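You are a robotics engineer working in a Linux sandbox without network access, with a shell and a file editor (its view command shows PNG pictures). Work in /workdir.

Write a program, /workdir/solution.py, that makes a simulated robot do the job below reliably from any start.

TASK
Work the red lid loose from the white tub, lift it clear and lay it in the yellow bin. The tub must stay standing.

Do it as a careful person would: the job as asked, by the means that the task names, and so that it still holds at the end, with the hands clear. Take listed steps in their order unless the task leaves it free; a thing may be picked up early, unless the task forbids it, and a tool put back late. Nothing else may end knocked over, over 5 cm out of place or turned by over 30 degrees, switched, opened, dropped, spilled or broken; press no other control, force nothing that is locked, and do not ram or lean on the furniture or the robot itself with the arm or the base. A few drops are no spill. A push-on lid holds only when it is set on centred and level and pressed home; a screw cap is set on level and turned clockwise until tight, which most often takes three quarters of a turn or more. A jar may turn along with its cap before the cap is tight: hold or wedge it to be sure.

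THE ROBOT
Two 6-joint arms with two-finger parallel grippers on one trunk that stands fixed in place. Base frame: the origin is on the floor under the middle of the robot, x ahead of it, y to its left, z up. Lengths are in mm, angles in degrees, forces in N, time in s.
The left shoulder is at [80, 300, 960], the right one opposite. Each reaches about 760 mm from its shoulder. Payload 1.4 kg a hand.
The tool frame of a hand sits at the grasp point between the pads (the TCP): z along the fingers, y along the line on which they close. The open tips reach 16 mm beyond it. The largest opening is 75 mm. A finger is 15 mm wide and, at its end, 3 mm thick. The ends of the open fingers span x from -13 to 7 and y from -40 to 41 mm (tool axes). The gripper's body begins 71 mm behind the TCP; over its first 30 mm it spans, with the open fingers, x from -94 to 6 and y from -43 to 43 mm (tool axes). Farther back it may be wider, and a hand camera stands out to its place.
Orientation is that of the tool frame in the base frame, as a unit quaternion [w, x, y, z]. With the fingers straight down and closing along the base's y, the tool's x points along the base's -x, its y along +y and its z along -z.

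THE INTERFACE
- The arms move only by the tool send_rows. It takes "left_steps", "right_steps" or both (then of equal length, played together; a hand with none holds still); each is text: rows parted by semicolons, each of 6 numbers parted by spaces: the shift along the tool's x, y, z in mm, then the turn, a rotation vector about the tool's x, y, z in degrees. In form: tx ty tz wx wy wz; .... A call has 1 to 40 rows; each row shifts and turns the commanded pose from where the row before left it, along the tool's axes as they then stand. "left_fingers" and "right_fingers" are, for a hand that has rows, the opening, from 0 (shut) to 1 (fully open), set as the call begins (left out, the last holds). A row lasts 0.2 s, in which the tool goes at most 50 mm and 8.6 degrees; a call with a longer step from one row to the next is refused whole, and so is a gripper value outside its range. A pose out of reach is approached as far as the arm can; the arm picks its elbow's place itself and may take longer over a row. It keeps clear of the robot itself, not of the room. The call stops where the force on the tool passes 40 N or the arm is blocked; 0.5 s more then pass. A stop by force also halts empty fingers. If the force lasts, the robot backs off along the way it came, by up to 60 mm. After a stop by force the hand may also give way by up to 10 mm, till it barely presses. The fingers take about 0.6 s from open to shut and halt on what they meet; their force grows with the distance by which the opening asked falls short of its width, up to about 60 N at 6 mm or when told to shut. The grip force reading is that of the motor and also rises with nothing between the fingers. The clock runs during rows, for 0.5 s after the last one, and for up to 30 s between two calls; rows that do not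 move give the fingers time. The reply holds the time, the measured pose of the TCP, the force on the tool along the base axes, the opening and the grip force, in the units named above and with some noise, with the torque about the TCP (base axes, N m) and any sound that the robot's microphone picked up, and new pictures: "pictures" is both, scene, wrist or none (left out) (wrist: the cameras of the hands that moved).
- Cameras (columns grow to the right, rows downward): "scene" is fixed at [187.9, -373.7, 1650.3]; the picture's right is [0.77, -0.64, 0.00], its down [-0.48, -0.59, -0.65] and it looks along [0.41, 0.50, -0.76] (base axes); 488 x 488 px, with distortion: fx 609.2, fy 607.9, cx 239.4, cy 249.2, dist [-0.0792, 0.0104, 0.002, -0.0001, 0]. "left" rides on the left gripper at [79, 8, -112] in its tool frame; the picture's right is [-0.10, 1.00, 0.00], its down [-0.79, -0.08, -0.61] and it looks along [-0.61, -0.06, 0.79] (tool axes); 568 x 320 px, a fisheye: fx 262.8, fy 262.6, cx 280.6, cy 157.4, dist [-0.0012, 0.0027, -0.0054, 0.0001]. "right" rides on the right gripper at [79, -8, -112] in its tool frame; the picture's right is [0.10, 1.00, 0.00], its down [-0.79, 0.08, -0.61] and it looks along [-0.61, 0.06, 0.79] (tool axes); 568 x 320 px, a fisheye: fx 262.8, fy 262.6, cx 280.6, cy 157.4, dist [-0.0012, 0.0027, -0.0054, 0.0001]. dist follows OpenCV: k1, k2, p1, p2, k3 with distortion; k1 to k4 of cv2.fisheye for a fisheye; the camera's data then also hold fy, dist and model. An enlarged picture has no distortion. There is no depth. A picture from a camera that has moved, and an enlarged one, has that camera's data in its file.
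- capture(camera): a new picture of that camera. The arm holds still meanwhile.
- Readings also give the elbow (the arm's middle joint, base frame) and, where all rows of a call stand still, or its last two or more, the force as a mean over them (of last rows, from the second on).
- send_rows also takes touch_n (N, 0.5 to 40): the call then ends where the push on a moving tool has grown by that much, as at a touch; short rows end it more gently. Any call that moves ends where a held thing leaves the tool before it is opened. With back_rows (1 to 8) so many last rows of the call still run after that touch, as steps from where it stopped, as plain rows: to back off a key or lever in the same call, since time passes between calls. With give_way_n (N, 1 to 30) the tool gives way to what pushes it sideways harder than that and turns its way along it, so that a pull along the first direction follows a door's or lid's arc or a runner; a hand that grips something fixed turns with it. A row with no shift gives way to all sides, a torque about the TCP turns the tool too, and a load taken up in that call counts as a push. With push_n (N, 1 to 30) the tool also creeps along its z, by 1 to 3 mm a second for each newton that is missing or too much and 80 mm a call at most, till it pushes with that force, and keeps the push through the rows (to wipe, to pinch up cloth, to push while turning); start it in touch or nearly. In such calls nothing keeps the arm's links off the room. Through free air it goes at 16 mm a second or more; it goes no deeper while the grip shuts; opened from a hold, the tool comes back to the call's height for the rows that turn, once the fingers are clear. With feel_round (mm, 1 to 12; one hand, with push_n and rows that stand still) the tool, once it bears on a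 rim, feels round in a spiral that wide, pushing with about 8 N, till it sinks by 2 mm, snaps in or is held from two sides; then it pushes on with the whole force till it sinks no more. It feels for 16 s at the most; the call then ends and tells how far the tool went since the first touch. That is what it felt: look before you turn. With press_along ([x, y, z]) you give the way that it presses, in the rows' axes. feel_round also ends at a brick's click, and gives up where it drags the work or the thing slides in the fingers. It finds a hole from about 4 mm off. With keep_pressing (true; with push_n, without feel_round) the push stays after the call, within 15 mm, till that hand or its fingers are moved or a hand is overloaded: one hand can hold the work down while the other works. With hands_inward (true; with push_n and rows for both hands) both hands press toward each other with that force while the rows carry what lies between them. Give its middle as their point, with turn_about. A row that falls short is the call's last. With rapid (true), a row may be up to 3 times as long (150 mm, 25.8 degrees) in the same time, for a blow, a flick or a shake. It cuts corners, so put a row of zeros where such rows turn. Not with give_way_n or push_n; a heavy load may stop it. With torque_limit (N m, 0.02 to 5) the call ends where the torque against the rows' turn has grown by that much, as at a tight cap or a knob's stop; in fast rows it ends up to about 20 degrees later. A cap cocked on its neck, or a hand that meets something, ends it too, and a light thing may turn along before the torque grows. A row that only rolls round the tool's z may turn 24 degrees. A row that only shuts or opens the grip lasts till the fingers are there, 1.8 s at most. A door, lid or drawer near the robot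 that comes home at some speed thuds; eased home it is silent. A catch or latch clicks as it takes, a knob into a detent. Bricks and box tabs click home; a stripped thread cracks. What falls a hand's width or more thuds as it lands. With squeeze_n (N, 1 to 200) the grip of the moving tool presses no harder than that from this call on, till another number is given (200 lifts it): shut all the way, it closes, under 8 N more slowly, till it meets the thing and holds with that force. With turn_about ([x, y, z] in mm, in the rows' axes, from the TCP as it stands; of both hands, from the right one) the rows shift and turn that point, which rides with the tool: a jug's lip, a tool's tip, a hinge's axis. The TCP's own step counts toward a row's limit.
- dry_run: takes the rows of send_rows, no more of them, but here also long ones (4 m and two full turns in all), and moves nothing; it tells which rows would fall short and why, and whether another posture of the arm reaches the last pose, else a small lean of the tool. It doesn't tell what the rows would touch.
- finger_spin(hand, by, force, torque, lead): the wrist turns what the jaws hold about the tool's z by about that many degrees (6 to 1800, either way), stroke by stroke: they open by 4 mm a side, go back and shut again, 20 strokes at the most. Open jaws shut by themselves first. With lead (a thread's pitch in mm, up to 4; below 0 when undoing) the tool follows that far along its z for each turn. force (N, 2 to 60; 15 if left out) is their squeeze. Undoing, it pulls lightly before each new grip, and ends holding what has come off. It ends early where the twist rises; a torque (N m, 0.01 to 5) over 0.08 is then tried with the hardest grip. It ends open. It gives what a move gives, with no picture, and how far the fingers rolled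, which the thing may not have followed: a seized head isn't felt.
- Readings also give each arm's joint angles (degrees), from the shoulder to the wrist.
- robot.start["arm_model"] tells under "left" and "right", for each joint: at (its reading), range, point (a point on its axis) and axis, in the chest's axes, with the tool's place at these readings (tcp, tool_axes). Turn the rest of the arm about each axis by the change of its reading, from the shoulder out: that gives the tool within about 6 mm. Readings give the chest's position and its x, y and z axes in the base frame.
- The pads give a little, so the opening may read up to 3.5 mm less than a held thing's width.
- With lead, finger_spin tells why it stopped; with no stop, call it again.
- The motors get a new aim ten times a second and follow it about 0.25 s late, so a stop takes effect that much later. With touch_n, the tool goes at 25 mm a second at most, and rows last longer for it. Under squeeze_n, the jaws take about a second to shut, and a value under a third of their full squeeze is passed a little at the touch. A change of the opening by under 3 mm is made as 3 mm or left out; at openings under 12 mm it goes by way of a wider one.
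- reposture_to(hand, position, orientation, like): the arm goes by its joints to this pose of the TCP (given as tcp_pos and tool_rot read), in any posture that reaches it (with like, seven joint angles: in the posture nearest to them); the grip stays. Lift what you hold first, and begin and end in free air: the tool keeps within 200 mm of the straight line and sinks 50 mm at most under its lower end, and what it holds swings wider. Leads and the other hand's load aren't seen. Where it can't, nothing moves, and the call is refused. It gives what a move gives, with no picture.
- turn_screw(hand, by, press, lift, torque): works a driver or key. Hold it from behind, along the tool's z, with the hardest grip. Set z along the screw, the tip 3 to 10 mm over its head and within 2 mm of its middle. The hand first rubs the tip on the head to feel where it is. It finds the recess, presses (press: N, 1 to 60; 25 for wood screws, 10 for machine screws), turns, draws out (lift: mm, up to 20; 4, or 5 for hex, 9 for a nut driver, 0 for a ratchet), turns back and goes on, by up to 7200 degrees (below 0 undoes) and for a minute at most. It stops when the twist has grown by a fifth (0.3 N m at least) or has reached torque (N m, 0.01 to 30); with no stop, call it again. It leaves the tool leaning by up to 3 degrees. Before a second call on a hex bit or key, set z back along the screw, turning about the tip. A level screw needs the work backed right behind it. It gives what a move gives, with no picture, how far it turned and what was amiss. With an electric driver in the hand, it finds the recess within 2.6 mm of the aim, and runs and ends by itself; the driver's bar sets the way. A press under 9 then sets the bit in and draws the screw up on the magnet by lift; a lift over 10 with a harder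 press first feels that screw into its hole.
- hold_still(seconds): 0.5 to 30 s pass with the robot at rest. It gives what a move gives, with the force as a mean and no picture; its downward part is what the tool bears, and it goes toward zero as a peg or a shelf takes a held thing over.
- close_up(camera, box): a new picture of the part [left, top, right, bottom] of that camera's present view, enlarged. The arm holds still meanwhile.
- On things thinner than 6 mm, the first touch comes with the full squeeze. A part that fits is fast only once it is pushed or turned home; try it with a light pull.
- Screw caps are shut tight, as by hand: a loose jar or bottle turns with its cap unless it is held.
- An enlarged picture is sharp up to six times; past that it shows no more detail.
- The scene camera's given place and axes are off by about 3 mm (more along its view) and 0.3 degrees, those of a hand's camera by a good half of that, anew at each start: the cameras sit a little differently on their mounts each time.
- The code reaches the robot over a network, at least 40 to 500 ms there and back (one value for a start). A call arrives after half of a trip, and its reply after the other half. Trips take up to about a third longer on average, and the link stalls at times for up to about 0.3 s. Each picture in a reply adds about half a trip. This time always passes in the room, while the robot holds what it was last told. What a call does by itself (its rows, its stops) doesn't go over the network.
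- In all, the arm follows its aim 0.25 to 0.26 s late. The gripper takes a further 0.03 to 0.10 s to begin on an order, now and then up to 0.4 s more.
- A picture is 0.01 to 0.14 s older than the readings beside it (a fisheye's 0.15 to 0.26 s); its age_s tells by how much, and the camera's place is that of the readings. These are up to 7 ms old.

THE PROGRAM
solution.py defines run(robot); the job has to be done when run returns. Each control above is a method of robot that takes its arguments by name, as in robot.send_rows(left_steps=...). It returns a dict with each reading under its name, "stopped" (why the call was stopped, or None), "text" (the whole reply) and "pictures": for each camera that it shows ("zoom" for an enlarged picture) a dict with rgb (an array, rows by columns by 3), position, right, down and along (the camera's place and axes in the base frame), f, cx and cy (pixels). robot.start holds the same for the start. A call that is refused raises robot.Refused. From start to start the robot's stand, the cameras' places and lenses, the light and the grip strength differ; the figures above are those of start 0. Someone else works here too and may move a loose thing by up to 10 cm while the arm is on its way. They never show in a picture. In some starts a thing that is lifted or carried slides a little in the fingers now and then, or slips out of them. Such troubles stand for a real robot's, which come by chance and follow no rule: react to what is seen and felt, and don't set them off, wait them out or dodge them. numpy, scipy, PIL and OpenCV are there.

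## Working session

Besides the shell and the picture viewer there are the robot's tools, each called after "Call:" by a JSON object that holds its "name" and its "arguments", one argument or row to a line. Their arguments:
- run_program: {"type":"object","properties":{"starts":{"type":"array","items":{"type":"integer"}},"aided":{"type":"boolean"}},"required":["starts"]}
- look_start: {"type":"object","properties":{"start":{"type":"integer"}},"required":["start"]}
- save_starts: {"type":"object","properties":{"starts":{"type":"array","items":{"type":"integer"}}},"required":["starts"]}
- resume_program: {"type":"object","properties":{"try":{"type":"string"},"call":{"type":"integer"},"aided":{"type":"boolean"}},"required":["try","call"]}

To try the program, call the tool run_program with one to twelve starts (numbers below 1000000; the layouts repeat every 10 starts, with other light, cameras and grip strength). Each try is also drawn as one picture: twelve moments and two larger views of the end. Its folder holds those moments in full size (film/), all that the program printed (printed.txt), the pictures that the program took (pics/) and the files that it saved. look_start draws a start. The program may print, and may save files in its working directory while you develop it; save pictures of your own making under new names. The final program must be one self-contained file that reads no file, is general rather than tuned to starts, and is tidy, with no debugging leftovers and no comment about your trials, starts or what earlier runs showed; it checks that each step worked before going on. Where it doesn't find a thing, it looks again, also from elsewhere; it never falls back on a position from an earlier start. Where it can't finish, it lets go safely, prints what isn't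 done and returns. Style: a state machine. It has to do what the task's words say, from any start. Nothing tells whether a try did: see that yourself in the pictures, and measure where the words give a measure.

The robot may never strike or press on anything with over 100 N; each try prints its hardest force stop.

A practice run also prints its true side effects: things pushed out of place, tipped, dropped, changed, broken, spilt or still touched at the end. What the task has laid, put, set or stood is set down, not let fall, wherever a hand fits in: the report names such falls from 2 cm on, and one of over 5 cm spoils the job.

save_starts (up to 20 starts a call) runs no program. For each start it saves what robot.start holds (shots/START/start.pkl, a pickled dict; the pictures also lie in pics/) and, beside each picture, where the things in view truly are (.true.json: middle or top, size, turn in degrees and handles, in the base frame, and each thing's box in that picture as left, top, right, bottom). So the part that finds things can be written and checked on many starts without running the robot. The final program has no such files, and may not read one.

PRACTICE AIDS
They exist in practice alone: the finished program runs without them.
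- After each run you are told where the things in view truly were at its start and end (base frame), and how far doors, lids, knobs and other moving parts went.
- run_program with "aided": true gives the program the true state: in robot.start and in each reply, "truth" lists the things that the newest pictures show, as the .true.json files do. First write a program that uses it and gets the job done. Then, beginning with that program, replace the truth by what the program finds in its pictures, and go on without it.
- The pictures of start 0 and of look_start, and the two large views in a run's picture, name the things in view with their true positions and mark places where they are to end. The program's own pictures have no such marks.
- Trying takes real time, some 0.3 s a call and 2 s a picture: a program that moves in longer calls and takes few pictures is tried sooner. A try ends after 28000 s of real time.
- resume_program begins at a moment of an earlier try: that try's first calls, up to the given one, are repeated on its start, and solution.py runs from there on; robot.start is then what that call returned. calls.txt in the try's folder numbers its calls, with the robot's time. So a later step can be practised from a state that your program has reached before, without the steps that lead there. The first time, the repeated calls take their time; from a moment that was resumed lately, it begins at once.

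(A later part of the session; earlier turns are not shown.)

```bash
cd /workdir; ls; wc -l src/*.py; cat dev/build.sh; cat src/p1_geo.py
```

```text
__pycache__
dev
pics
runs
shots
solution.py
src
src_v1
start0
view
   75 src/p1_geo.py
  198 src/p2_see.py
  190 src/p3_arm.py
  108 src/p4_plan.py
  293 src/p5_job.py
  864 total
#!/bin/bash
cd /workdir
if [ "$1" = final ]; then cat src/p[1-9]*.py > solution.py; else cat src/p[1-9]*.py dev/tail.py "$@" > solution.py; fi
python3 -m py_compile solution.py && wc -l solution.py
"""Pries the red lid off the white tub and lays it in the yellow bin.

One hand pinches the lid's rim.  The other presses its lower fingertip against
the far side of the tub and opens, so that its upper finger levers the rim up.
Lengths are in mm, angles in degrees, forces in N.
"""
import itertools
from collections import namedtuple

import cv2
import numpy as np
from scipy.optimize import least_squares
from scipy.spatial.transform import Rotation

LID_RADIUS, LID_THICKNESS = 71.0, 10.3
TUB_TOP_RADIUS, TUB_FOOT_RADIUS, TUB_HEIGHT = 64.5, 57.0, 100.0
LID_HEIGHT = 97.5                    # of the seated lid's middle above the table
BIN_LENGTH, BIN_WIDTH, BIN_HEIGHT, BIN_FLOOR = 250.0, 190.0, 80.0, 3.5
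FULL_OPENING = 75.0
UP = np.array([0.0, 0.0, 1.0])


# ---------------------------------------------------------------- geometry

Pose = namedtuple("Pose", "p R")


def norm(v):
    return float(np.linalg.norm(v))


def unit(v):
    return v / np.linalg.norm(v, axis=-1, keepdims=True)


def bearing(angle):
    """The level unit vector at this angle from the base's x axis."""
    return np.array([np.cos(np.radians(angle)), np.sin(np.radians(angle)), 0.0])


def turn(vector):
    """The rotation matrix of a rotation vector in degrees."""
    return Rotation.from_rotvec(vector, degrees=True).as_matrix()


def turn_vector(matrix):
    return Rotation.from_matrix(matrix).as_rotvec(degrees=True)


def hand_axes(heading, pitch, roll):
    """Tool axes for fingers that point along a heading, pitched downward."""
    z = bearing(heading) * np.cos(np.radians(pitch)) - UP * np.sin(np.radians(pitch))
    y = bearing(heading + 90)
    return np.column_stack([np.cross(y, z), y, z]) @ turn([0, 0, roll])


def hand_angles(axes):
    """Heading, pitch and roll of these tool axes."""
    z = axes[:, 2]
    pitch = np.degrees(np.arcsin(np.clip(-z[2], -1, 1)))
    heading = np.degrees(np.arctan2(z[1], z[0])) if pitch < 85 else 0.0
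    rest = hand_axes(heading, pitch, 0).T @ axes
    return np.array([heading, pitch, np.degrees(np.arctan2(rest[1, 0], rest[0, 0]))])


def ring(radius, height, count=72):
    angles = np.linspace(0, 2 * np.pi, count, endpoint=False)
    return np.column_stack([radius * np.cos(angles), radius * np.sin(angles), np.full(count, height)])


def rounded_ring(length, width, radius, height):
    points = ring(radius, height, 32) @ turn([0, 0, 5.625]).T
    points[:, :2] += np.sign(points[:, :2]) * (np.array([length, width]) / 2 - radius)
    return points
```

```bash
cd /workdir; cat src/p2_see.py
```

```text
# ------------------------------------------------------------------ vision

# A thing's coloured area takes in the hull of its core and stays within that of its whole.
Shape = namedtuple("Shape", "core whole")
Fit = namedtuple("Fit", "p R cost misfit seen")

LID_EDGES = np.vstack([ring(LID_RADIUS, -LID_THICKNESS / 2), ring(LID_RADIUS, LID_THICKNESS / 2)])
BIN_RIM = np.vstack([rounded_ring(BIN_LENGTH, BIN_WIDTH, 21, BIN_HEIGHT - drop) for drop in (0, 3)])
LID_SHAPE = Shape(LID_EDGES, LID_EDGES)
BIN_SHAPE = Shape(BIN_RIM, np.vstack([BIN_RIM, rounded_ring(BIN_LENGTH - 20, BIN_WIDTH - 20, 14, 0)]))


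def despeckle(mask):
    return cv2.morphologyEx(mask.astype(np.uint8), cv2.MORPH_OPEN, np.ones((3, 3), np.uint8))


def vivid_parts(mask, strength):
    """The mask without its paler pieces, which are reflections."""
    count, labels, stats, _ = cv2.connectedComponentsWithStats(despeckle(mask))
    levels = np.array([np.percentile(strength[labels == k], 85) if k and stats[k, cv2.CC_STAT_AREA] >= 40 else 0
                       for k in range(count)])
    return (levels > max(0.45, 0.8 * levels.max()))[labels]


class View:
    """A picture with its camera model and its red and yellow areas."""

    def __init__(self, picture):
        self.position = np.array(picture["position"], float)
        axes = np.array([picture["right"], picture["down"], picture["along"]], float)
        self.axes = Rotation.from_matrix(axes).as_matrix()
        self.f = float(picture["f"])
        self.matrix = np.array([[self.f, 0, picture["cx"]],
                                [0, picture.get("fy", self.f), picture["cy"]], [0, 0, 1]])
        self.fisheye = picture.get("model") == "fisheye"
        self.dist = np.array(picture.get("dist", np.zeros(5)), float)
        self.rgb = cv2.GaussianBlur(np.asarray(picture["rgb"], np.float32), (0, 0), 0.7)
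        self.height, self.width = self.rgb.shape[:2]
        r, g, b = np.moveaxis(self.rgb, 2, 0)
        low = np.minimum(r, g)
        excess = r - np.maximum(g, b)
        self.red = vivid_parts((excess > 0.33 * r + 4) & (g - b < 0.25 * (r - b)) & (r > 28), excess / (r + 8))
        self.yellow = (low - b > 0.5 * low + 4) & (g - b > 0.45 * (r - b)) & (r > 0.95 * g) & (r > 35)

    def turn_about(self, point, rotation):
        self.position = point + rotation @ (self.position - point)
        self.axes = self.axes @ rotation.T

    def rays(self, pixels):
        pixels = np.asarray(pixels, float).reshape(-1, 1, 2)
        flat = (cv2.fisheye if self.fisheye else cv2).undistortPoints(pixels, self.matrix, self.dist)
        return unit(np.column_stack([flat.reshape(-1, 2), np.ones(len(pixels))])) @ self.axes

    def pixels(self, points):
        local = (np.reshape(points, (-1, 3)) - self.position) @ self.axes.T
        local[:, 2] = np.maximum(local[:, 2], 1e-3)
        project = (cv2.fisheye if self.fisheye else cv2).projectPoints
        return project(local[None], np.zeros(3), np.zeros(3), self.matrix, self.dist)[0].reshape(-1, 2)

    def shows(self, pixels, margin=3):
        inside = np.all((pixels >= margin) & (pixels < [self.width - margin, self.height - margin]), axis=1)
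        if self.fisheye:
            inside &= np.linalg.norm(pixels - self.matrix[:2, 2], axis=1) < self.width / 2 - 12
        return inside

    def area_of(self, points):
        """The mask of the picture that the hull of these points takes up."""
        mask = np.zeros((self.height, self.width), np.uint8)
        corners = np.clip(self.pixels(points), -1e4, 1e4).round().astype(np.int32)
        cv2.fillConvexPoly(mask, cv2.convexHull(corners), 1)
        return mask > 0


def patches(mask, least=60):
    """The separate things in a colour mask, largest first; close pieces count as one."""
    count, labels, stats, _ = cv2.connectedComponentsWithStats(despeckle(mask))
    areas = np.r_[0, stats[1:, cv2.CC_STAT_AREA]]
    clean = ((areas >= max(least, 0.03 * areas.max()))[labels]).astype(np.uint8)
    reach = 2 * int(0.15 * np.sqrt(areas.max())) + 1
    count, labels = cv2.connectedComponents(cv2.dilate(clean, np.ones((reach, reach), np.uint8)))
    found = [(labels == k) & (clean > 0) for k in range(1, count)]
    return sorted(found, key=np.count_nonzero, reverse=True)[:3]


def hull_distances(points, corners):
    """How far the points lie outside the convex hull of the corners (below 0: inside)."""
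    hull = corners[cv2.convexHull(corners.astype(np.float32), returnPoints=False)[:, 0]]
    sides = np.roll(hull, -1, axis=0) - hull
    normals = unit(np.column_stack([sides[:, 1], -sides[:, 0]]))
    return np.max(points @ normals.T - np.sum(hull * normals, axis=1), axis=1)


def hull_area(points):
    return max(1.0, cv2.contourArea(cv2.convexHull(points.astype(np.float32))))


class Outline:
    """The outer edge of a patch, in a plane that faces the camera."""

    def __init__(self, view, patch):
        self.view = view
        contours, _ = cv2.findContours(patch.astype(np.uint8), cv2.RETR_EXTERNAL, cv2.CHAIN_APPROX_NONE)
        pixels = np.vstack(contours).reshape(-1, 2)
        rays = view.rays(pixels)
        self.middle = unit(rays.mean(axis=0))
        across = unit(np.cross(view.axes[1], self.middle))
        self.basis = np.array([across, np.cross(self.middle, across), self.middle])
        edge = self.flatten(rays)
        self.area = hull_area(edge)
        self.span = float(np.max(np.linalg.norm(edge - edge.mean(axis=0), axis=1))) / view.f
        edge = edge[(hull_distances(edge, edge) > -2.5) & view.shows(pixels)]
        self.edge = edge[::max(1, len(edge) // 150)]

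    def flatten(self, directions):
        local = directions @ self.basis.T
        return self.view.f * local[:, :2] / np.maximum(local[:, 2:], 0.2 * np.linalg.norm(local, axis=1)[:, None])

    def image_of(self, points, pose):
        return self.flatten(pose.p + points @ pose.R.T - self.view.position)

    def errors(self, shape, pose):
        """By how many pixels each edge point lies outside the whole or inside the core."""
        whole, core = (hull_distances(self.edge, self.image_of(points, pose)) + 0.5
                       for points in (shape.whole, shape.core))
        return np.maximum(whole, 0) + np.minimum(core, 0)

    def fit(self, shape, guess, shift_spread, turn_spread):
        """The pose near the guess in which the shape has this outline.

        Parts of the outline may belong to something in front, so edge points
        inside the shape count for less than those outside it.
        """
        spread = np.r_[shift_spread, turn_spread].astype(float)
        weight = np.sqrt(40 / len(self.edge))

        def placed(x):
            return Pose(guess.p + x[:3] * spread[:3], turn(x[3:] * spread[3:]) @ guess.R)

        def residuals(x, scale):
            e = self.errors(shape, placed(x)) / scale
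            cost = np.where(e < 0, np.log1p(e ** 2), 2 * (np.sqrt(1 + e ** 2) - 1))
            return np.r_[weight * np.sign(e) * np.sqrt(cost), x]

        x = np.zeros(6)
        for scale in (4.0, 1.0):
            result = least_squares(residuals, x, args=(scale,), xtol=1e-4, ftol=1e-4, max_nfev=40)
            x = result.x
        pose = placed(x)
        return Fit(*pose, result.cost, float(np.percentile(np.abs(self.errors(shape, pose)), 35)),
                   self.area / hull_area(self.image_of(shape.whole, pose)))


def best_fit(view, candidates, shape, guesses_for, least_seen):
    """The best believable fit of the shape to one of the patches; None if there is none, or two alike."""
    fits = []
    for patch in filter(np.any, candidates):
        outline = Outline(view, patch)
        if len(outline.edge) >= 25:
            fits += [outline.fit(shape, *guess) for guess in guesses_for(outline)]
    fits = sorted((fit for fit in fits if fit.misfit < 1.0 and least_seen < fit.seen < 1.1), key=lambda fit: fit.cost)
    if not fits or any(norm(fit.p - fits[0].p) > 20 and fit.cost < 1.3 * fits[0].cost + 2 for fit in fits):
        return None
    return fits[0]


def find_lid(view, tilt_spread=1.0):
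    """The lid, wherever it is in the picture."""
    def guesses(outline):
        middle = view.position + outline.middle * LID_RADIUS / outline.span
        return [(Pose(middle, np.eye(3)), [80] * 3, [tilt_spread, tilt_spread, 0])]
    return best_fit(view, patches(view.red), LID_SHAPE, guesses, 0.55)


def track_lid(view, expected, shift_spread, tilt_spread):
    """The lid, near where it is expected."""
    guess = (expected, [shift_spread] * 3, [tilt_spread, tilt_spread, 0])
    around = view.area_of(expected.p + LID_EDGES * [1.4, 1.4, 6] @ expected.R.T)
    return best_fit(view, [view.red & around], LID_SHAPE, lambda outline: [guess], 0.12)


def find_bin(view, table, tilt_spread=0.0):
    """The bin, standing on a table of this height, with its length pointing away from the robot."""
    def guesses(outline):
        middle = view.position + outline.middle * (table + 50 - view.position[2]) / min(outline.middle[2], -0.1)
        spreads = [100, 100, 2], [tilt_spread, tilt_spread, 60]
        return [(Pose(middle - UP * 50, turn([0, 0, yaw])), *spreads) for yaw in (0, 45, -45, 90)]
    fit = best_fit(view, patches(view.yellow), BIN_SHAPE, guesses, 0.35)
    return fit._replace(R=fit.R @ turn([0, 0, 180])) if fit and fit.R[0, 0] < 0 else fit



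def has_moved(view, mask, shape, pose):
    """Whether a thing's colour now shows beside the place where it was."""
    points = pose.p + shape.whole @ pose.R.T
    place = cv2.dilate(view.area_of(points).astype(np.uint8), np.ones((5, 5), np.uint8)) > 0
    around = view.area_of(points[:, None] + ring(110, 0, 8))
    return np.count_nonzero(despeckle(mask & around & ~place)) > 0.04 * np.count_nonzero(place)
```

```bash
cd /workdir; cat src/p3_arm.py
```

```text
# ------------------------------------------------------------------ motion

JOINTS = [0, 1, 3, 4, 5, 6]          # the third entry of the readings is no joint
ELBOW = 2                            # among these; it reads 0 when straight
STIFFNESS = np.array([80.0, 80.0, 80.0, 10.0, 10.0, 10.0])    # N m per radian
MOST_LAG = np.array([7.5, 7.5, 7.5, 14.0, 14.0, 14.0])        # of a pushing joint behind its command
# The least by which its command must lead a joint to turn it forward, or back, against friction.
LEAD_FORWARD = np.array([0.15, 0.65, 0.3, 0.3, 0.15, 0.2])
LEAD_BACK = np.array([-0.25, -0.8, -0.5, -0.7, -0.3, -0.25])


class Trouble(Exception):
    """A step did not work out; the hands let go and the job is taken up afresh."""


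def path(start, end, count):
    """Poses along a straight line, with heading, pitch and roll changing evenly."""
    first, last = hand_angles(start.R), hand_angles(end.R)
    shares = np.arange(1, count) / count
    return [Pose(start.p + s * (end.p - start.p), hand_axes(*(first + s * (last - first))))
            for s in shares] + [end]


def rows_text(poses):
    rows = [np.r_[a.R.T @ (b.p - a.p), turn_vector(a.R.T @ b.R)] for a, b in zip(poses, poses[1:])]
    return "; ".join(" ".join(f"{value:.3f}" for value in row) for row in rows)


class Arm:
    """One arm: its kinematics, its readings and the pose it was last told."""

    def __init__(self, name, start):
        model = start["arm_model"][name]
        chest, chest_axes = np.array(start["chest position"]), np.array(start["chest axes"])
        self.name = name
        self.side = 1 if name == "left" else -1
        self.zero = np.array(model["at"])[JOINTS]
        self.low, self.high = np.array(model["range"])[JOINTS].T
        self.pivots = chest + np.array(model["point"])[JOINTS] @ chest_axes
        self.axles = unit(np.array(model["axis"])[JOINTS] @ chest_axes)
        self.tool = Pose(chest + np.array(model["tcp"]) @ chest_axes,
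                         Rotation.from_matrix((np.array(model["tool_axes"]) @ chest_axes).T).as_matrix())
        self.skew = np.eye(3)        # the axes that are read, in the hand's true axes
        self.read(start)
        self.command = self.reading

    def read(self, reply):
        if self.name + "_tcp_pos" in reply:
            w, x, y, z = reply[self.name + "_tool_rot"]
            self.reading = Pose(np.array(reply[self.name + "_tcp_pos"], float),
                                Rotation.from_quat([x, y, z, w]).as_matrix())
            self.joints = np.array(reply[self.name + "_joint angles"], float)[JOINTS]
            self.width = reply[self.name + "_width"]

    @property
    def pose(self):
        return Pose(self.reading.p, self.reading.R @ self.skew.T)

    def forward(self, joints):
        """The tool's pose and its Jacobian (m and radians) at these joint angles."""
        R, shift, axles, pivots = np.eye(3), np.zeros(3), [], []
        for axle, pivot, angle in zip(self.axles, self.pivots, np.radians(joints - self.zero)):
            axles.append(R @ axle)
            pivots.append(R @ pivot + shift)
            R = R @ cv2.Rodrigues(axle * angle)[0]
            shift = pivots[-1] - R @ pivot
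        p = R @ self.tool.p + shift
        return Pose(p, R @ self.tool.R), np.hstack([np.cross(axles, p - np.array(pivots)) / 1000, axles]).T

    def inverse(self, pose, joints):
        """The joint angles that come nearest to the pose from the given ones, and whether they reach it."""
        low, high = self.low + 1, self.high - 1
        for _ in range(30):
            at, jacobian = self.forward(joints)
            error = np.r_[(pose.p - at.p) / 1000, 0.1 * np.radians(turn_vector(pose.R @ at.R.T))]
            if norm(error) < 1e-4:
                return joints, True
            jacobian[3:] *= 0.1
            step = np.linalg.lstsq(jacobian, error, rcond=1e-3)[0]
            jacobian[:, ((joints <= low) & (step < 0)) | ((joints >= high) & (step > 0))] = 0
            step = np.degrees(np.linalg.solve(jacobian.T @ jacobian + 2e-5 * np.eye(6), jacobian.T @ error))
            joints = np.clip(joints + step * min(1, 20 / max(np.abs(step).max(), 1)), low, high)
        return joints, False

    def within_reach(self, poses):
        """The poses, with each one that is out of reach replaced by the nearest that is not."""
        joints, reachable = self.joints, []
        for pose in poses:
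            joints, reached = self.inverse(pose, joints)
            reachable.append(pose if reached else self.forward(joints)[0])
        return reachable

    def flex(self, joints, force):
        """By how much the command must lead the soft joints to push with this force at the fingertips."""
        at, jacobian = self.forward(joints)
        wrench = np.r_[force, np.cross(at.R[:, 2] * 0.016, force)]
        return np.degrees(jacobian.T @ wrench / STIFFNESS)

    def aim(self, pose):
        """The command for a true pose."""
        return Pose(pose.p, pose.R @ self.skew)

    def aim_ahead(self, pose):
        """The same, led by as much as each joint is going to trail its command."""
        jacobian = self.forward(self.joints)[1]

        def turns_to(goal):
            gap = np.r_[(goal.p - self.reading.p) / 1000, np.radians(turn_vector(goal.R @ self.reading.R.T))]
            return np.degrees(np.linalg.lstsq(jacobian, gap, rcond=5e-3)[0])

        goal = self.aim(pose)
        lead, way = np.clip(turns_to(self.command), -3, 3), turns_to(goal)
        needed = np.where(way > 0, np.maximum(lead, LEAD_FORWARD), np.minimum(lead, LEAD_BACK))
        ahead = jacobian @ np.radians(lead + (needed - lead) * np.minimum(1, np.abs(way) / 0.12))
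        return Pose(goal.p + 1000 * ahead[:3], turn(np.degrees(ahead[3:])) @ goal.R)


class Rig:
    """The robot's calls, in terms of poses."""

    def __init__(self, robot):
        self.robot = robot
        self.left, self.right = Arm("left", robot.start), Arm("right", robot.start)
        self.arms = (self.left, self.right)
        self.popped = False

    def note(self, reply):
        for arm in self.arms:
            arm.read(reply)
        self.popped |= any(line.startswith("heard") and "pop" in line for line in reply["text"].splitlines())
        return reply

    def send(self, commands, step=30.0, swing=6.0, wait=0, widths=None, **options):
        """Runs the arms to these commands, by at most step mm and swing degrees a row."""
        count = 1
        for arm, goal in commands.items():
            angles = norm(hand_angles(goal.R) - hand_angles(arm.command.R))
            count = max(count, int(np.ceil(max(norm(goal.p - arm.command.p) / step, angles / swing))))
        poses = {arm: arm.within_reach(path(arm.command, goal, count)) for arm, goal in commands.items()}
        poses = {arm: line + line[-1:] * wait for arm, line in poses.items()}
        options.update({arm.name + "_fingers": width / FULL_OPENING for arm, width in (widths or {}).items()})
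        for first in range(0, count + wait, 40):
            for arm in commands:
                part = poses[arm][first:first + 40]
                options[arm.name + "_steps"] = rows_text([arm.command] + part)
                arm.command = part[-1]
            reply = self.note(self.robot.send_rows(**options))
            if reply["stopped"] or "out of reach" in reply["text"]:
                for arm in commands:
                    arm.command = arm.reading
                raise Trouble(f"a move ended early ({reply['stopped'] or 'out of reach'})")

    def move(self, poses, **options):
        self.send({arm: arm.aim(pose) for arm, pose in poses.items()}, **options)

    def creep(self, arm, pose, stride=6.0, tolerance=1.2):
        """Goes to the pose in short moves, each making up for the lag of the one before."""
        start = arm.pose
        for waypoint in path(start, pose, max(1, int(np.ceil(norm(pose.p - start.p) / stride)))):
            self.send({arm: arm.aim_ahead(waypoint)}, step=max(4.0, stride / 2), swing=3)
        for _ in range(5):
            if norm(pose.p - arm.pose.p) < tolerance:
                break
            self.send({arm: arm.aim_ahead(pose)}, step=4, swing=3)

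    def grip(self, arm, width, wait=3, **options):
        self.send({arm: arm.command}, widths={arm: width}, wait=wait, **options)

    def brace(self, rests, forces):
        """Makes each arm push with its force from its rest (joint angles and pose).

        The forces are scaled down where a joint would trail its command by more than it may.
        """
        flexes = {arm: arm.flex(rests[arm][0], force) for arm, force in forces.items()}
        excess = max(1, *(np.max(np.abs(flex) / MOST_LAG) for flex in flexes.values()))
        commands = {}
        for arm, (joints, rest) in rests.items():
            slack, taut = arm.forward(joints)[0], arm.forward(joints + flexes[arm] / excess)[0]
            commands[arm] = Pose(rest.p + taut.p - slack.p, taut.R @ slack.R.T @ rest.R)
        self.send(commands, step=5, swing=1.8, wait=1)

    def hand_view(self, arm):
        view = View(self.note(self.robot.capture(camera=arm.name))["pictures"][arm.name])
        view.turn_about(arm.reading.p, arm.pose.R @ arm.reading.R.T)
        return view

    def scene_view(self):
        return View(self.note(self.robot.capture(camera="scene"))["pictures"]["scene"])
```

```bash
cd /workdir; cat src/p4_plan.py
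```

```text
# ---------------------------------------------------------------- planning

PINCH_OPENING = 32.0
PRY_DEPTH = 17.0                     # of the prying tips below the lid's middle
PRY_ROLL = -111.0                    # past upright, so that the lower finger alone bears on the wall
# For each go at prying: the angle between the fingers and the wall's normal, and the force on the wall.
PRY_GOES = ((28, 14.0), (22, 17.0), (34, 20.0))


def hand_balls(arm):
    """Balls (x, y, z, radius in tool axes) that stand for the fingers' roots, hand, wrist and camera."""
    balls = [(x, y, z, 12) for x in (-82, -57, -31, -6) for y in (-31, 31) for z in (-81, -93)]
    balls += [(x, y, z, 10) for y in (-22, 22) for x, z in ((-3, -35), (-25, -35), (-3, -58), (-45, -58))]
    balls += [(-44, 0, z, 36) for z in (-125, -165, -205, -245)]
    balls += [(x, 8 * arm.side, -112, r) for x, r in ((20, 8), (45, 8), (79, 16))]
    return np.array(balls, float)


def clearance(arm, pose, bin_pose):
    """The least gap between the hand and the table or the bin, which is taken as a solid block."""
    balls = hand_balls(arm)
    local = (pose.p + balls[:, :3] @ pose.R.T - bin_pose.p) @ bin_pose.R
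    outside = np.abs(local[:, :2]) - (np.array([BIN_LENGTH, BIN_WIDTH]) / 2 - 20)
    beside = np.linalg.norm(np.maximum(outside, 0), axis=1) - 20
    above = local[:, 2] - BIN_HEIGHT
    gaps = np.where((beside > 0) & (above > 0), np.hypot(beside, above), np.maximum(beside, above))
    return float(np.min(np.minimum(gaps, local[:, 2]) - balls[:, 3]))


def postures(arm, poses):
    """The joint angles for these poses, one after the other; None if one is out of reach."""
    heading, pitch, roll = hand_angles(poses[0].R)
    joints = np.array([0, 60, 80, pitch - 60, 90 + arm.side * heading, -arm.side * roll], float)
    visited = []
    for pose in poses:
        joints, reached = arm.inverse(arm.aim(pose), joints)
        if not reached:
            return None
        visited.append(joints)
    return np.array(visited)


class Approach(namedtuple("Approach", "heading pitch roll inward depth")):
    """How a hand meets the tub: its angles, the bearing from its tips to the tub's axis,
    and the depth of its tips below the lid's middle."""

    @property
    def axes(self):
        return hand_axes(self.heading, self.pitch, self.roll)

    @property
    def corner(self):
        """The corner of the fingertips that comes first to the tub's wall, in tool axes."""
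        return np.array([6.0 if self.axes[:, 0] @ bearing(self.inward) > 0 else -4.0, 0.0, 16.0])

    def at(self, lid, gap, rise=0.0):
        """The hand's pose with its tips this far from the tub's wall."""
        tips = lid - bearing(self.inward) * (TUB_TOP_RADIUS - 1.2 + gap) + UP * (rise - self.depth)
        return Pose(tips - self.axes @ self.corner, self.axes)

    def lookout(self, lid):
        """A pose from which the hand's camera sees the whole lid from a little above."""
        axes = hand_axes(self.heading, 4, 90 * np.sign(self.roll))
        return Pose(lid - bearing(self.heading) * 122 + axes[:, 0] * 20 + UP * 42, axes)

    def strain(self, arm, lid, bin_pose):
        """How ill the approach suits this arm and place; infinite where it won't do."""
        poses = [self.lookout(lid), self.at(lid, 20), self.at(lid, -5)]
        gap = min(clearance(arm, pose, bin_pose) for pose in poses)
        joints = postures(arm, poses) if gap >= 4 else None
        if joints is None:
            return np.inf
        bend = joints[:, ELBOW].min()
        joints = np.vstack([joints, joints[-1] + arm.flex(joints[-1], bearing(self.inward) * PRY_GOES[0][1])])
        room = np.min(np.minimum(joints - arm.low, arm.high - joints))
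        if room < 2 or bend < 30:
            return np.inf
        return 0.3 * max(0, 10 - room) ** 2 + 0.05 * max(0, 22 - gap) ** 2 + 0.02 * max(0, 70 - bend) ** 2


def pinch_choices():
    """Level approaches for the hand that takes the rim, each with a cost."""
    for heading, slant in itertools.product(range(10, 61, 5), (15, 25, 35)):
        yield Approach(heading, 0, -90, heading + slant, 0.0), 0.02 * (slant - 20) ** 2


def pry_choices():
    """Level approaches for the prying hand, each with a cost."""
    for heading in range(-85, -34, 5):
        yield Approach(heading, 0, PRY_ROLL, heading - PRY_GOES[0][0], PRY_DEPTH), 0.0


def workable(arm, choices, lid, bin_pose):
    rated = [(approach, cost + approach.strain(arm, lid, bin_pose)) for approach, cost in choices]
    return [(approach, cost) for approach, cost in rated if cost < np.inf]


def best_pair(pinches, pries):
    """The cheapest pinch and pry that face each other across the tub, or None."""
    best, least = None, np.inf
    for (pinch, a), (pry, b) in itertools.product(pinches, pries):
        askew = abs(pry.inward + 180 - pinch.inward)
        cost = a + b + 0.025 * askew ** 2
        if askew <= 60 and cost < least:
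            best, least = (pinch, pry), cost
    return best
```

```bash
cd /workdir; cat src/p5_job.py; cat dev/q.py
```

```text
# ----------------------------------------------------------------- the job

LAY_PITCH, LAST_PITCH = 36.0, 65.0   # of the fingers, as the lid's far edge lands and as its near edge does
LAY_REACH = 92.0                     # from the bin's middle to where the far edge lands
MOST_TROUBLES = 10
# Hand positions (x, distance to the side, z) and pitches from which to look over the table.
VIEWPOINTS = ((330, 180, 1040, 60), (400, 300, 970, 90), (400, 380, 1040, 60), (420, 170, 1150, 20))
LID_IN_HAND = turn([90, 0, 0])       # the pinched lid's axes in the right hand's


def shade(view, area):
    """The colours of an area, without their brightness."""
    colours = view.rgb[area]
    return colours / (colours.sum(axis=1, keepdims=True) + 1)


def lies_in(bin_pose, lid):
    x, y, z = (lid - bin_pose.p) @ bin_pose.R
    return abs(x) < BIN_LENGTH / 2 - 55 and abs(y) < BIN_WIDTH / 2 - 55 and z < BIN_HEIGHT / 2


class Job:
    """The states of the job; each one returns the next, or None when there is no more to do."""

    def __init__(self, robot):
        self.rig = Rig(robot)
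        self.left, self.right = self.rig.arms
        self.table = None            # its height
        self.lid = None              # its middle
        self.bin = None
        self.offsets = {}            # of each arm's own reckoning from these places
        self.pinch = self.pry = None
        self.ways_out = {}           # the poses by which each hand gets back to free air
        self.foot = None             # the left hand's pose, and the place and colour of the tub's foot from there
        self.held = None             # the lid's middle in the right hand's axes
        self.lifted_from = None
        self.pries = 0
        self.troubles = []
        self.undone = "the lid is not in the bin"

    # -- looking

    def park(self, viewpoint):
        x, y, z, pitch = viewpoint
        self.rig.move({arm: Pose(np.array([x, arm.side * y, z], float),
                                 hand_axes(-arm.side * min(30, 90 - pitch), pitch, 0)) for arm in self.rig.arms})

    def sight_lid(self, arm):
        """Finds the level lid with a hand's camera, and learns from it how that hand truly leans."""
        fit = find_lid(self.rig.hand_view(arm), 4)
        if fit is None:
            raise Trouble(f"the {arm.name} camera does not see the lid")
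        hand = arm.pose
        arm.skew = hand.R.T @ fit.R @ arm.reading.R
        return hand.p + fit.R.T @ (fit.p - hand.p)

    def follow_lid(self, arm, expected, spread):
        fit = track_lid(self.rig.hand_view(arm), Pose(expected, np.eye(3)), spread, 0.7)
        if fit is None or norm(fit.p - expected) > 10 + 2 * spread:
            raise Trouble("the lid is not where it was")
        return fit.p

    def foot_colours(self, lid):
        """The colours that the left camera sees at the foot of a tub that stands under this place."""
        view = self.rig.hand_view(self.left)
        toward = view.position - lid
        facing = np.degrees(np.arctan2(toward[1], toward[0]))
        points = [lid + bearing(facing + angle) * TUB_FOOT_RADIUS + UP * (height - LID_HEIGHT)
                  for angle in (-25, 0, 25) for height in (10, 24)]
        return shade(view, view.area_of(np.array(points)))

    def tub_stands(self):
        place, colour = self.foot
        return np.mean(np.linalg.norm(self.foot_colours(place) - colour, axis=1) < 0.04) > 0.5

    def has_lid(self):
        return self.held is not None and 6 < self.right.width < 13.5

    def check_hold(self, view):
        """Makes sure that the lid is in the fingers, and notes how it sits there now."""
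        if not self.has_lid():
            raise Trouble("the lid is not in the fingers")
        hand = self.right.pose
        fit = track_lid(view, Pose(hand.p + hand.R @ self.held, hand.R @ LID_IN_HAND), 8, 1.5)
        if fit:
            self.held = hand.R.T @ (fit.p - hand.p)

    # -- states

    def survey(self):
        for viewpoint in VIEWPOINTS:
            self.park(viewpoint)
            for arm in (None,) + self.rig.arms * (viewpoint == VIEWPOINTS[-1]):
                view = self.rig.hand_view(arm) if arm else self.rig.scene_view()
                lid = find_lid(view, 4 if arm else 1)
                if lid is None:
                    continue
                self.table = self.table or lid.p[2] - LID_HEIGHT
                self.lid, self.bin = lid.p, find_bin(view, self.table)
                if self.bin is None:
                    continue
                if lies_in(self.bin, self.lid):
                    self.undone = None
                    return None
                if self.lid[2] < self.table + LID_HEIGHT / 2:
                    raise Trouble("the lid has fallen")
                return self.stage
        raise Trouble("the lid or the bin is not to be seen")

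    def plan(self):
        def options(arm, choices):
            offset = self.offsets.get(arm, 0)
            return workable(arm, choices, self.lid + offset, Pose(self.bin.p + offset, self.bin.R))

        pair = best_pair(options(self.right, pinch_choices()), options(self.left, pry_choices()))
        if pair is None:
            raise Trouble("the hands cannot get at the tub from both sides")
        self.pinch, self.pry = pair
        return {arm: approach.lookout(self.lid + self.offsets.get(arm, 0))
                for arm, approach in ((self.right, self.pinch), (self.left, self.pry))}

    def stage(self):
        rig = self.rig
        self.offsets = {}
        lookouts = self.plan()
        above = {arm: Pose(pose.p + [-30, arm.side * 20, 50], hand_axes(*hand_angles(pose.R) * [0.7, 7, 0.9]))
                 for arm, pose in lookouts.items()}
        rig.move(above, widths={self.right: PINCH_OPENING, self.left: 0})
        self.ways_out = {arm: [pose] for arm, pose in above.items()}
        rig.move(lookouts, step=20, wait=1)
        view = rig.scene_view()
        if (has_moved(view, view.red, LID_SHAPE, Pose(self.lid, np.eye(3)))
                or has_moved(view, view.yellow, BIN_SHAPE, self.bin)):
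            raise Trouble("the tub or the bin has been moved")
        self.offsets = {arm: self.sight_lid(arm) - self.lid for arm in rig.arms}
        if max(map(norm, self.offsets.values())) > 55:
            raise Trouble("the tub has been moved")
        rig.move(self.plan(), step=15, wait=1)
        return self.take_rim

    def take_rim(self):
        rig, arm = self.rig, self.right
        lid = self.sight_lid(arm)
        if norm(lid - self.lid - self.offsets[arm]) > 20:
            raise Trouble("the tub has been moved")
        self.ways_out[arm][:-1] = [self.pinch.lookout(lid)]
        rig.creep(arm, self.pinch.at(lid, 20), stride=30, tolerance=3)
        lid = self.follow_lid(arm, lid, 5)
        self.ways_out[arm].insert(0, self.pinch.at(lid, 20))
        rig.creep(arm, self.pinch.at(lid, -4))
        lid = self.follow_lid(arm, lid + bearing(self.pinch.inward) * 4, 5)
        rig.grip(arm, 0, wait=5, squeeze_n=200)
        self.held = arm.pose.R.T @ (lid - arm.pose.p)
        self.check_hold(rig.hand_view(arm))
        return self.pry_loose

    def pry_loose(self):
        rig, left, right = self.rig, self.left, self.right
        slant, force = PRY_GOES[self.pries % len(PRY_GOES)]
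        pry = self.pry._replace(inward=self.pry.heading - slant)
        lid = self.sight_lid(left)
        self.foot = lid, np.median(self.foot_colours(lid), axis=0)
        lookout = pry.lookout(lid)
        self.ways_out[left][:-1] = [lookout]
        rig.creep(left, path(lookout, pry.at(lid, 22), 2)[0], stride=30, tolerance=5)
        lid = self.follow_lid(left, lid, 6)
        rig.creep(left, pry.at(lid, 22), stride=25, tolerance=3)
        lid = self.follow_lid(left, lid, 3)
        self.ways_out[left].insert(0, pry.at(lid, 22))
        rig.creep(left, pry.at(lid, 0))
        rests = {arm: (arm.joints, arm.reading) for arm in rig.arms}
        across = bearing(pry.inward + 180 + np.clip((self.pinch.inward - pry.inward - 180) / 2, -15, 15))
        rig.popped = False
        for push in (5, force):
            rig.brace(rests, {left: push * (0.12 * UP - across), right: push * (across - 0.15 * UP)})
        width = 4
        while width < 36 and not rig.popped:
            width += 4.5
            rig.grip(left, width, wait=1)
        if rig.popped:
            rig.grip(left, width + 5, wait=1)
        rig.send({left: rests[left][1], right: Pose(rests[right][1].p + UP * 6 * rig.popped, rests[right][1].R)},
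                 step=5, swing=1.8)
        rig.move({left: self.ways_out[left].pop(0)}, step=8)
        rig.move({left: self.ways_out[left].pop(0)}, step=15, wait=1, widths={left: 0})
        self.pries += 1
        if rig.popped:
            return self.lift
        if self.pries % len(PRY_GOES) and self.has_lid():
            return self.pry_loose
        raise Trouble("the lid has not come loose")

    def lift(self):
        rig, arm = self.rig, self.right
        if not self.has_lid():
            raise Trouble("the lid is not in the fingers")
        start = arm.pose
        self.lifted_from = start
        rig.creep(arm, Pose(start.p + UP * 40, start.R), stride=14, tolerance=4)
        if not self.tub_stands():
            rig.creep(arm, start, stride=14)
            self.lifted_from = None
            raise Trouble("the tub comes up with the lid")
        return self.carry

    def laying(self, height):
        """The hand's pose in which the held lid's far edge is this high over the bin's floor."""
        along = self.bin.R[:, 0]
        axes = hand_axes(np.degrees(np.arctan2(along[1], along[0])), LAY_PITCH, -90)
        edge = self.bin.p + along * LAY_REACH + UP * (BIN_FLOOR + height)
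        return Pose(edge - axes @ (self.held + [0, LID_THICKNESS / 2, LID_RADIUS]), axes)

    def carry(self):
        rig, arm = self.rig, self.right
        self.bin = Pose(self.bin.p + self.offsets[arm], self.bin.R)
        start = arm.pose
        rig.move({arm: Pose(start.p + UP * 25, start.R)}, step=15)
        rig.move({arm: self.laying(105)}, step=20, swing=4, wait=1)
        self.ways_out[arm] = []
        return self.lay

    def lay(self):
        rig, arm = self.rig, self.right
        view = rig.hand_view(arm)
        self.check_hold(view)
        seen = find_bin(view, self.bin.p[2], 1.0)
        if seen is None:
            raise Trouble("the bin is not under the hand")
        self.bin = Pose(seen.p, turn([0, 0, turn_vector(seen.R)[2]]))
        self.ways_out[arm] = [self.laying(105)]
        rig.creep(arm, self.laying(40), stride=25, tolerance=3)
        self.check_hold(rig.hand_view(arm))
        rig.creep(arm, self.laying(-2), stride=12, tolerance=2)
        down = self.laying(0)
        along, heading = self.bin.R[:, 0], hand_angles(down.R)[0]
        chord = self.held[2] + LID_RADIUS - 10
        far_edge = down.p + down.R @ [0, LID_THICKNESS / 2, chord + 10]
        self.held = self.lifted_from = None
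        for share in (0.2, 0.4, 0.6, 0.8, 1.0):
            tilt = np.radians(LAY_PITCH + share * (8 - LAY_PITCH))
            axes = hand_axes(heading, LAY_PITCH + share * (LAST_PITCH - LAY_PITCH), -90)
            width, depth = 14 + share * 30, 8 + 20 * share * (1.3 - share) + 4 * share
            near_edge = far_edge + (chord - 8 * share) * (UP * np.sin(tilt) - along * np.cos(tilt))
            pose = Pose(near_edge - axes @ [0, width / 2, 16 - depth], axes)
            rig.send({arm: arm.aim_ahead(pose)}, step=4, swing=1.5, widths={arm: width})
        pose = Pose(pose.p - along * 12, pose.R)
        rig.creep(arm, pose, tolerance=4)
        rig.move({arm: Pose(pose.p - pose.R[:, 2] * 30, pose.R)}, step=5)
        rig.move({arm: Pose(pose.p - pose.R[:, 2] * 50 + UP * 90, pose.R)}, step=20, wait=1)
        self.ways_out[arm] = []
        return self.inspect

    def inspect(self):
        view = self.rig.hand_view(self.right)
        lid = find_lid(view, 3)
        if lid is None or not lies_in(self.bin, lid.p):
            raise Trouble("the lid does not lie in the bin")
        self.undone = None if self.tub_stands() else "the tub does not stand where it stood"
        self.clear_hands()
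        return None

    def clear_hands(self):
        rig = self.rig
        for arm in rig.arms:
            arm.command = arm.reading
        rig.send({arm: arm.command for arm in rig.arms}, wait=2)
        if self.has_lid():
            rig.grip(self.right, PINCH_OPENING)
        self.held = self.lifted_from = None
        for arm in rig.arms:
            way = self.ways_out.get(arm, [])
            while way:
                rig.move({arm: way.pop(0)}, step=12)

    def recover(self):
        if len(self.troubles) < MOST_TROUBLES and self.lifted_from and self.has_lid():
            return self.lay
        self.clear_hands()
        return self.survey if len(self.troubles) < MOST_TROUBLES else None


def run(robot):
    job = Job(robot)
    state = job.survey
    while state:
        try:
            state = state()
        except (Trouble, robot.Refused) as trouble:
            job.troubles.append(str(trouble))
            print("Trouble:", trouble)
            state = job.recover if len(job.troubles) < MOST_TROUBLES + 3 else None
    print(f"Not done: {job.undone}." if job.undone else "Done.")
QUIET=()
MOST_TROUBLES=3
_run2=run
def run(robot):
    _run2(robot)
    print(' '*2500+'\n'+'; '.join(JOB.troubles),'| pries',JOB.pries,'|',JOB.undone)
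```

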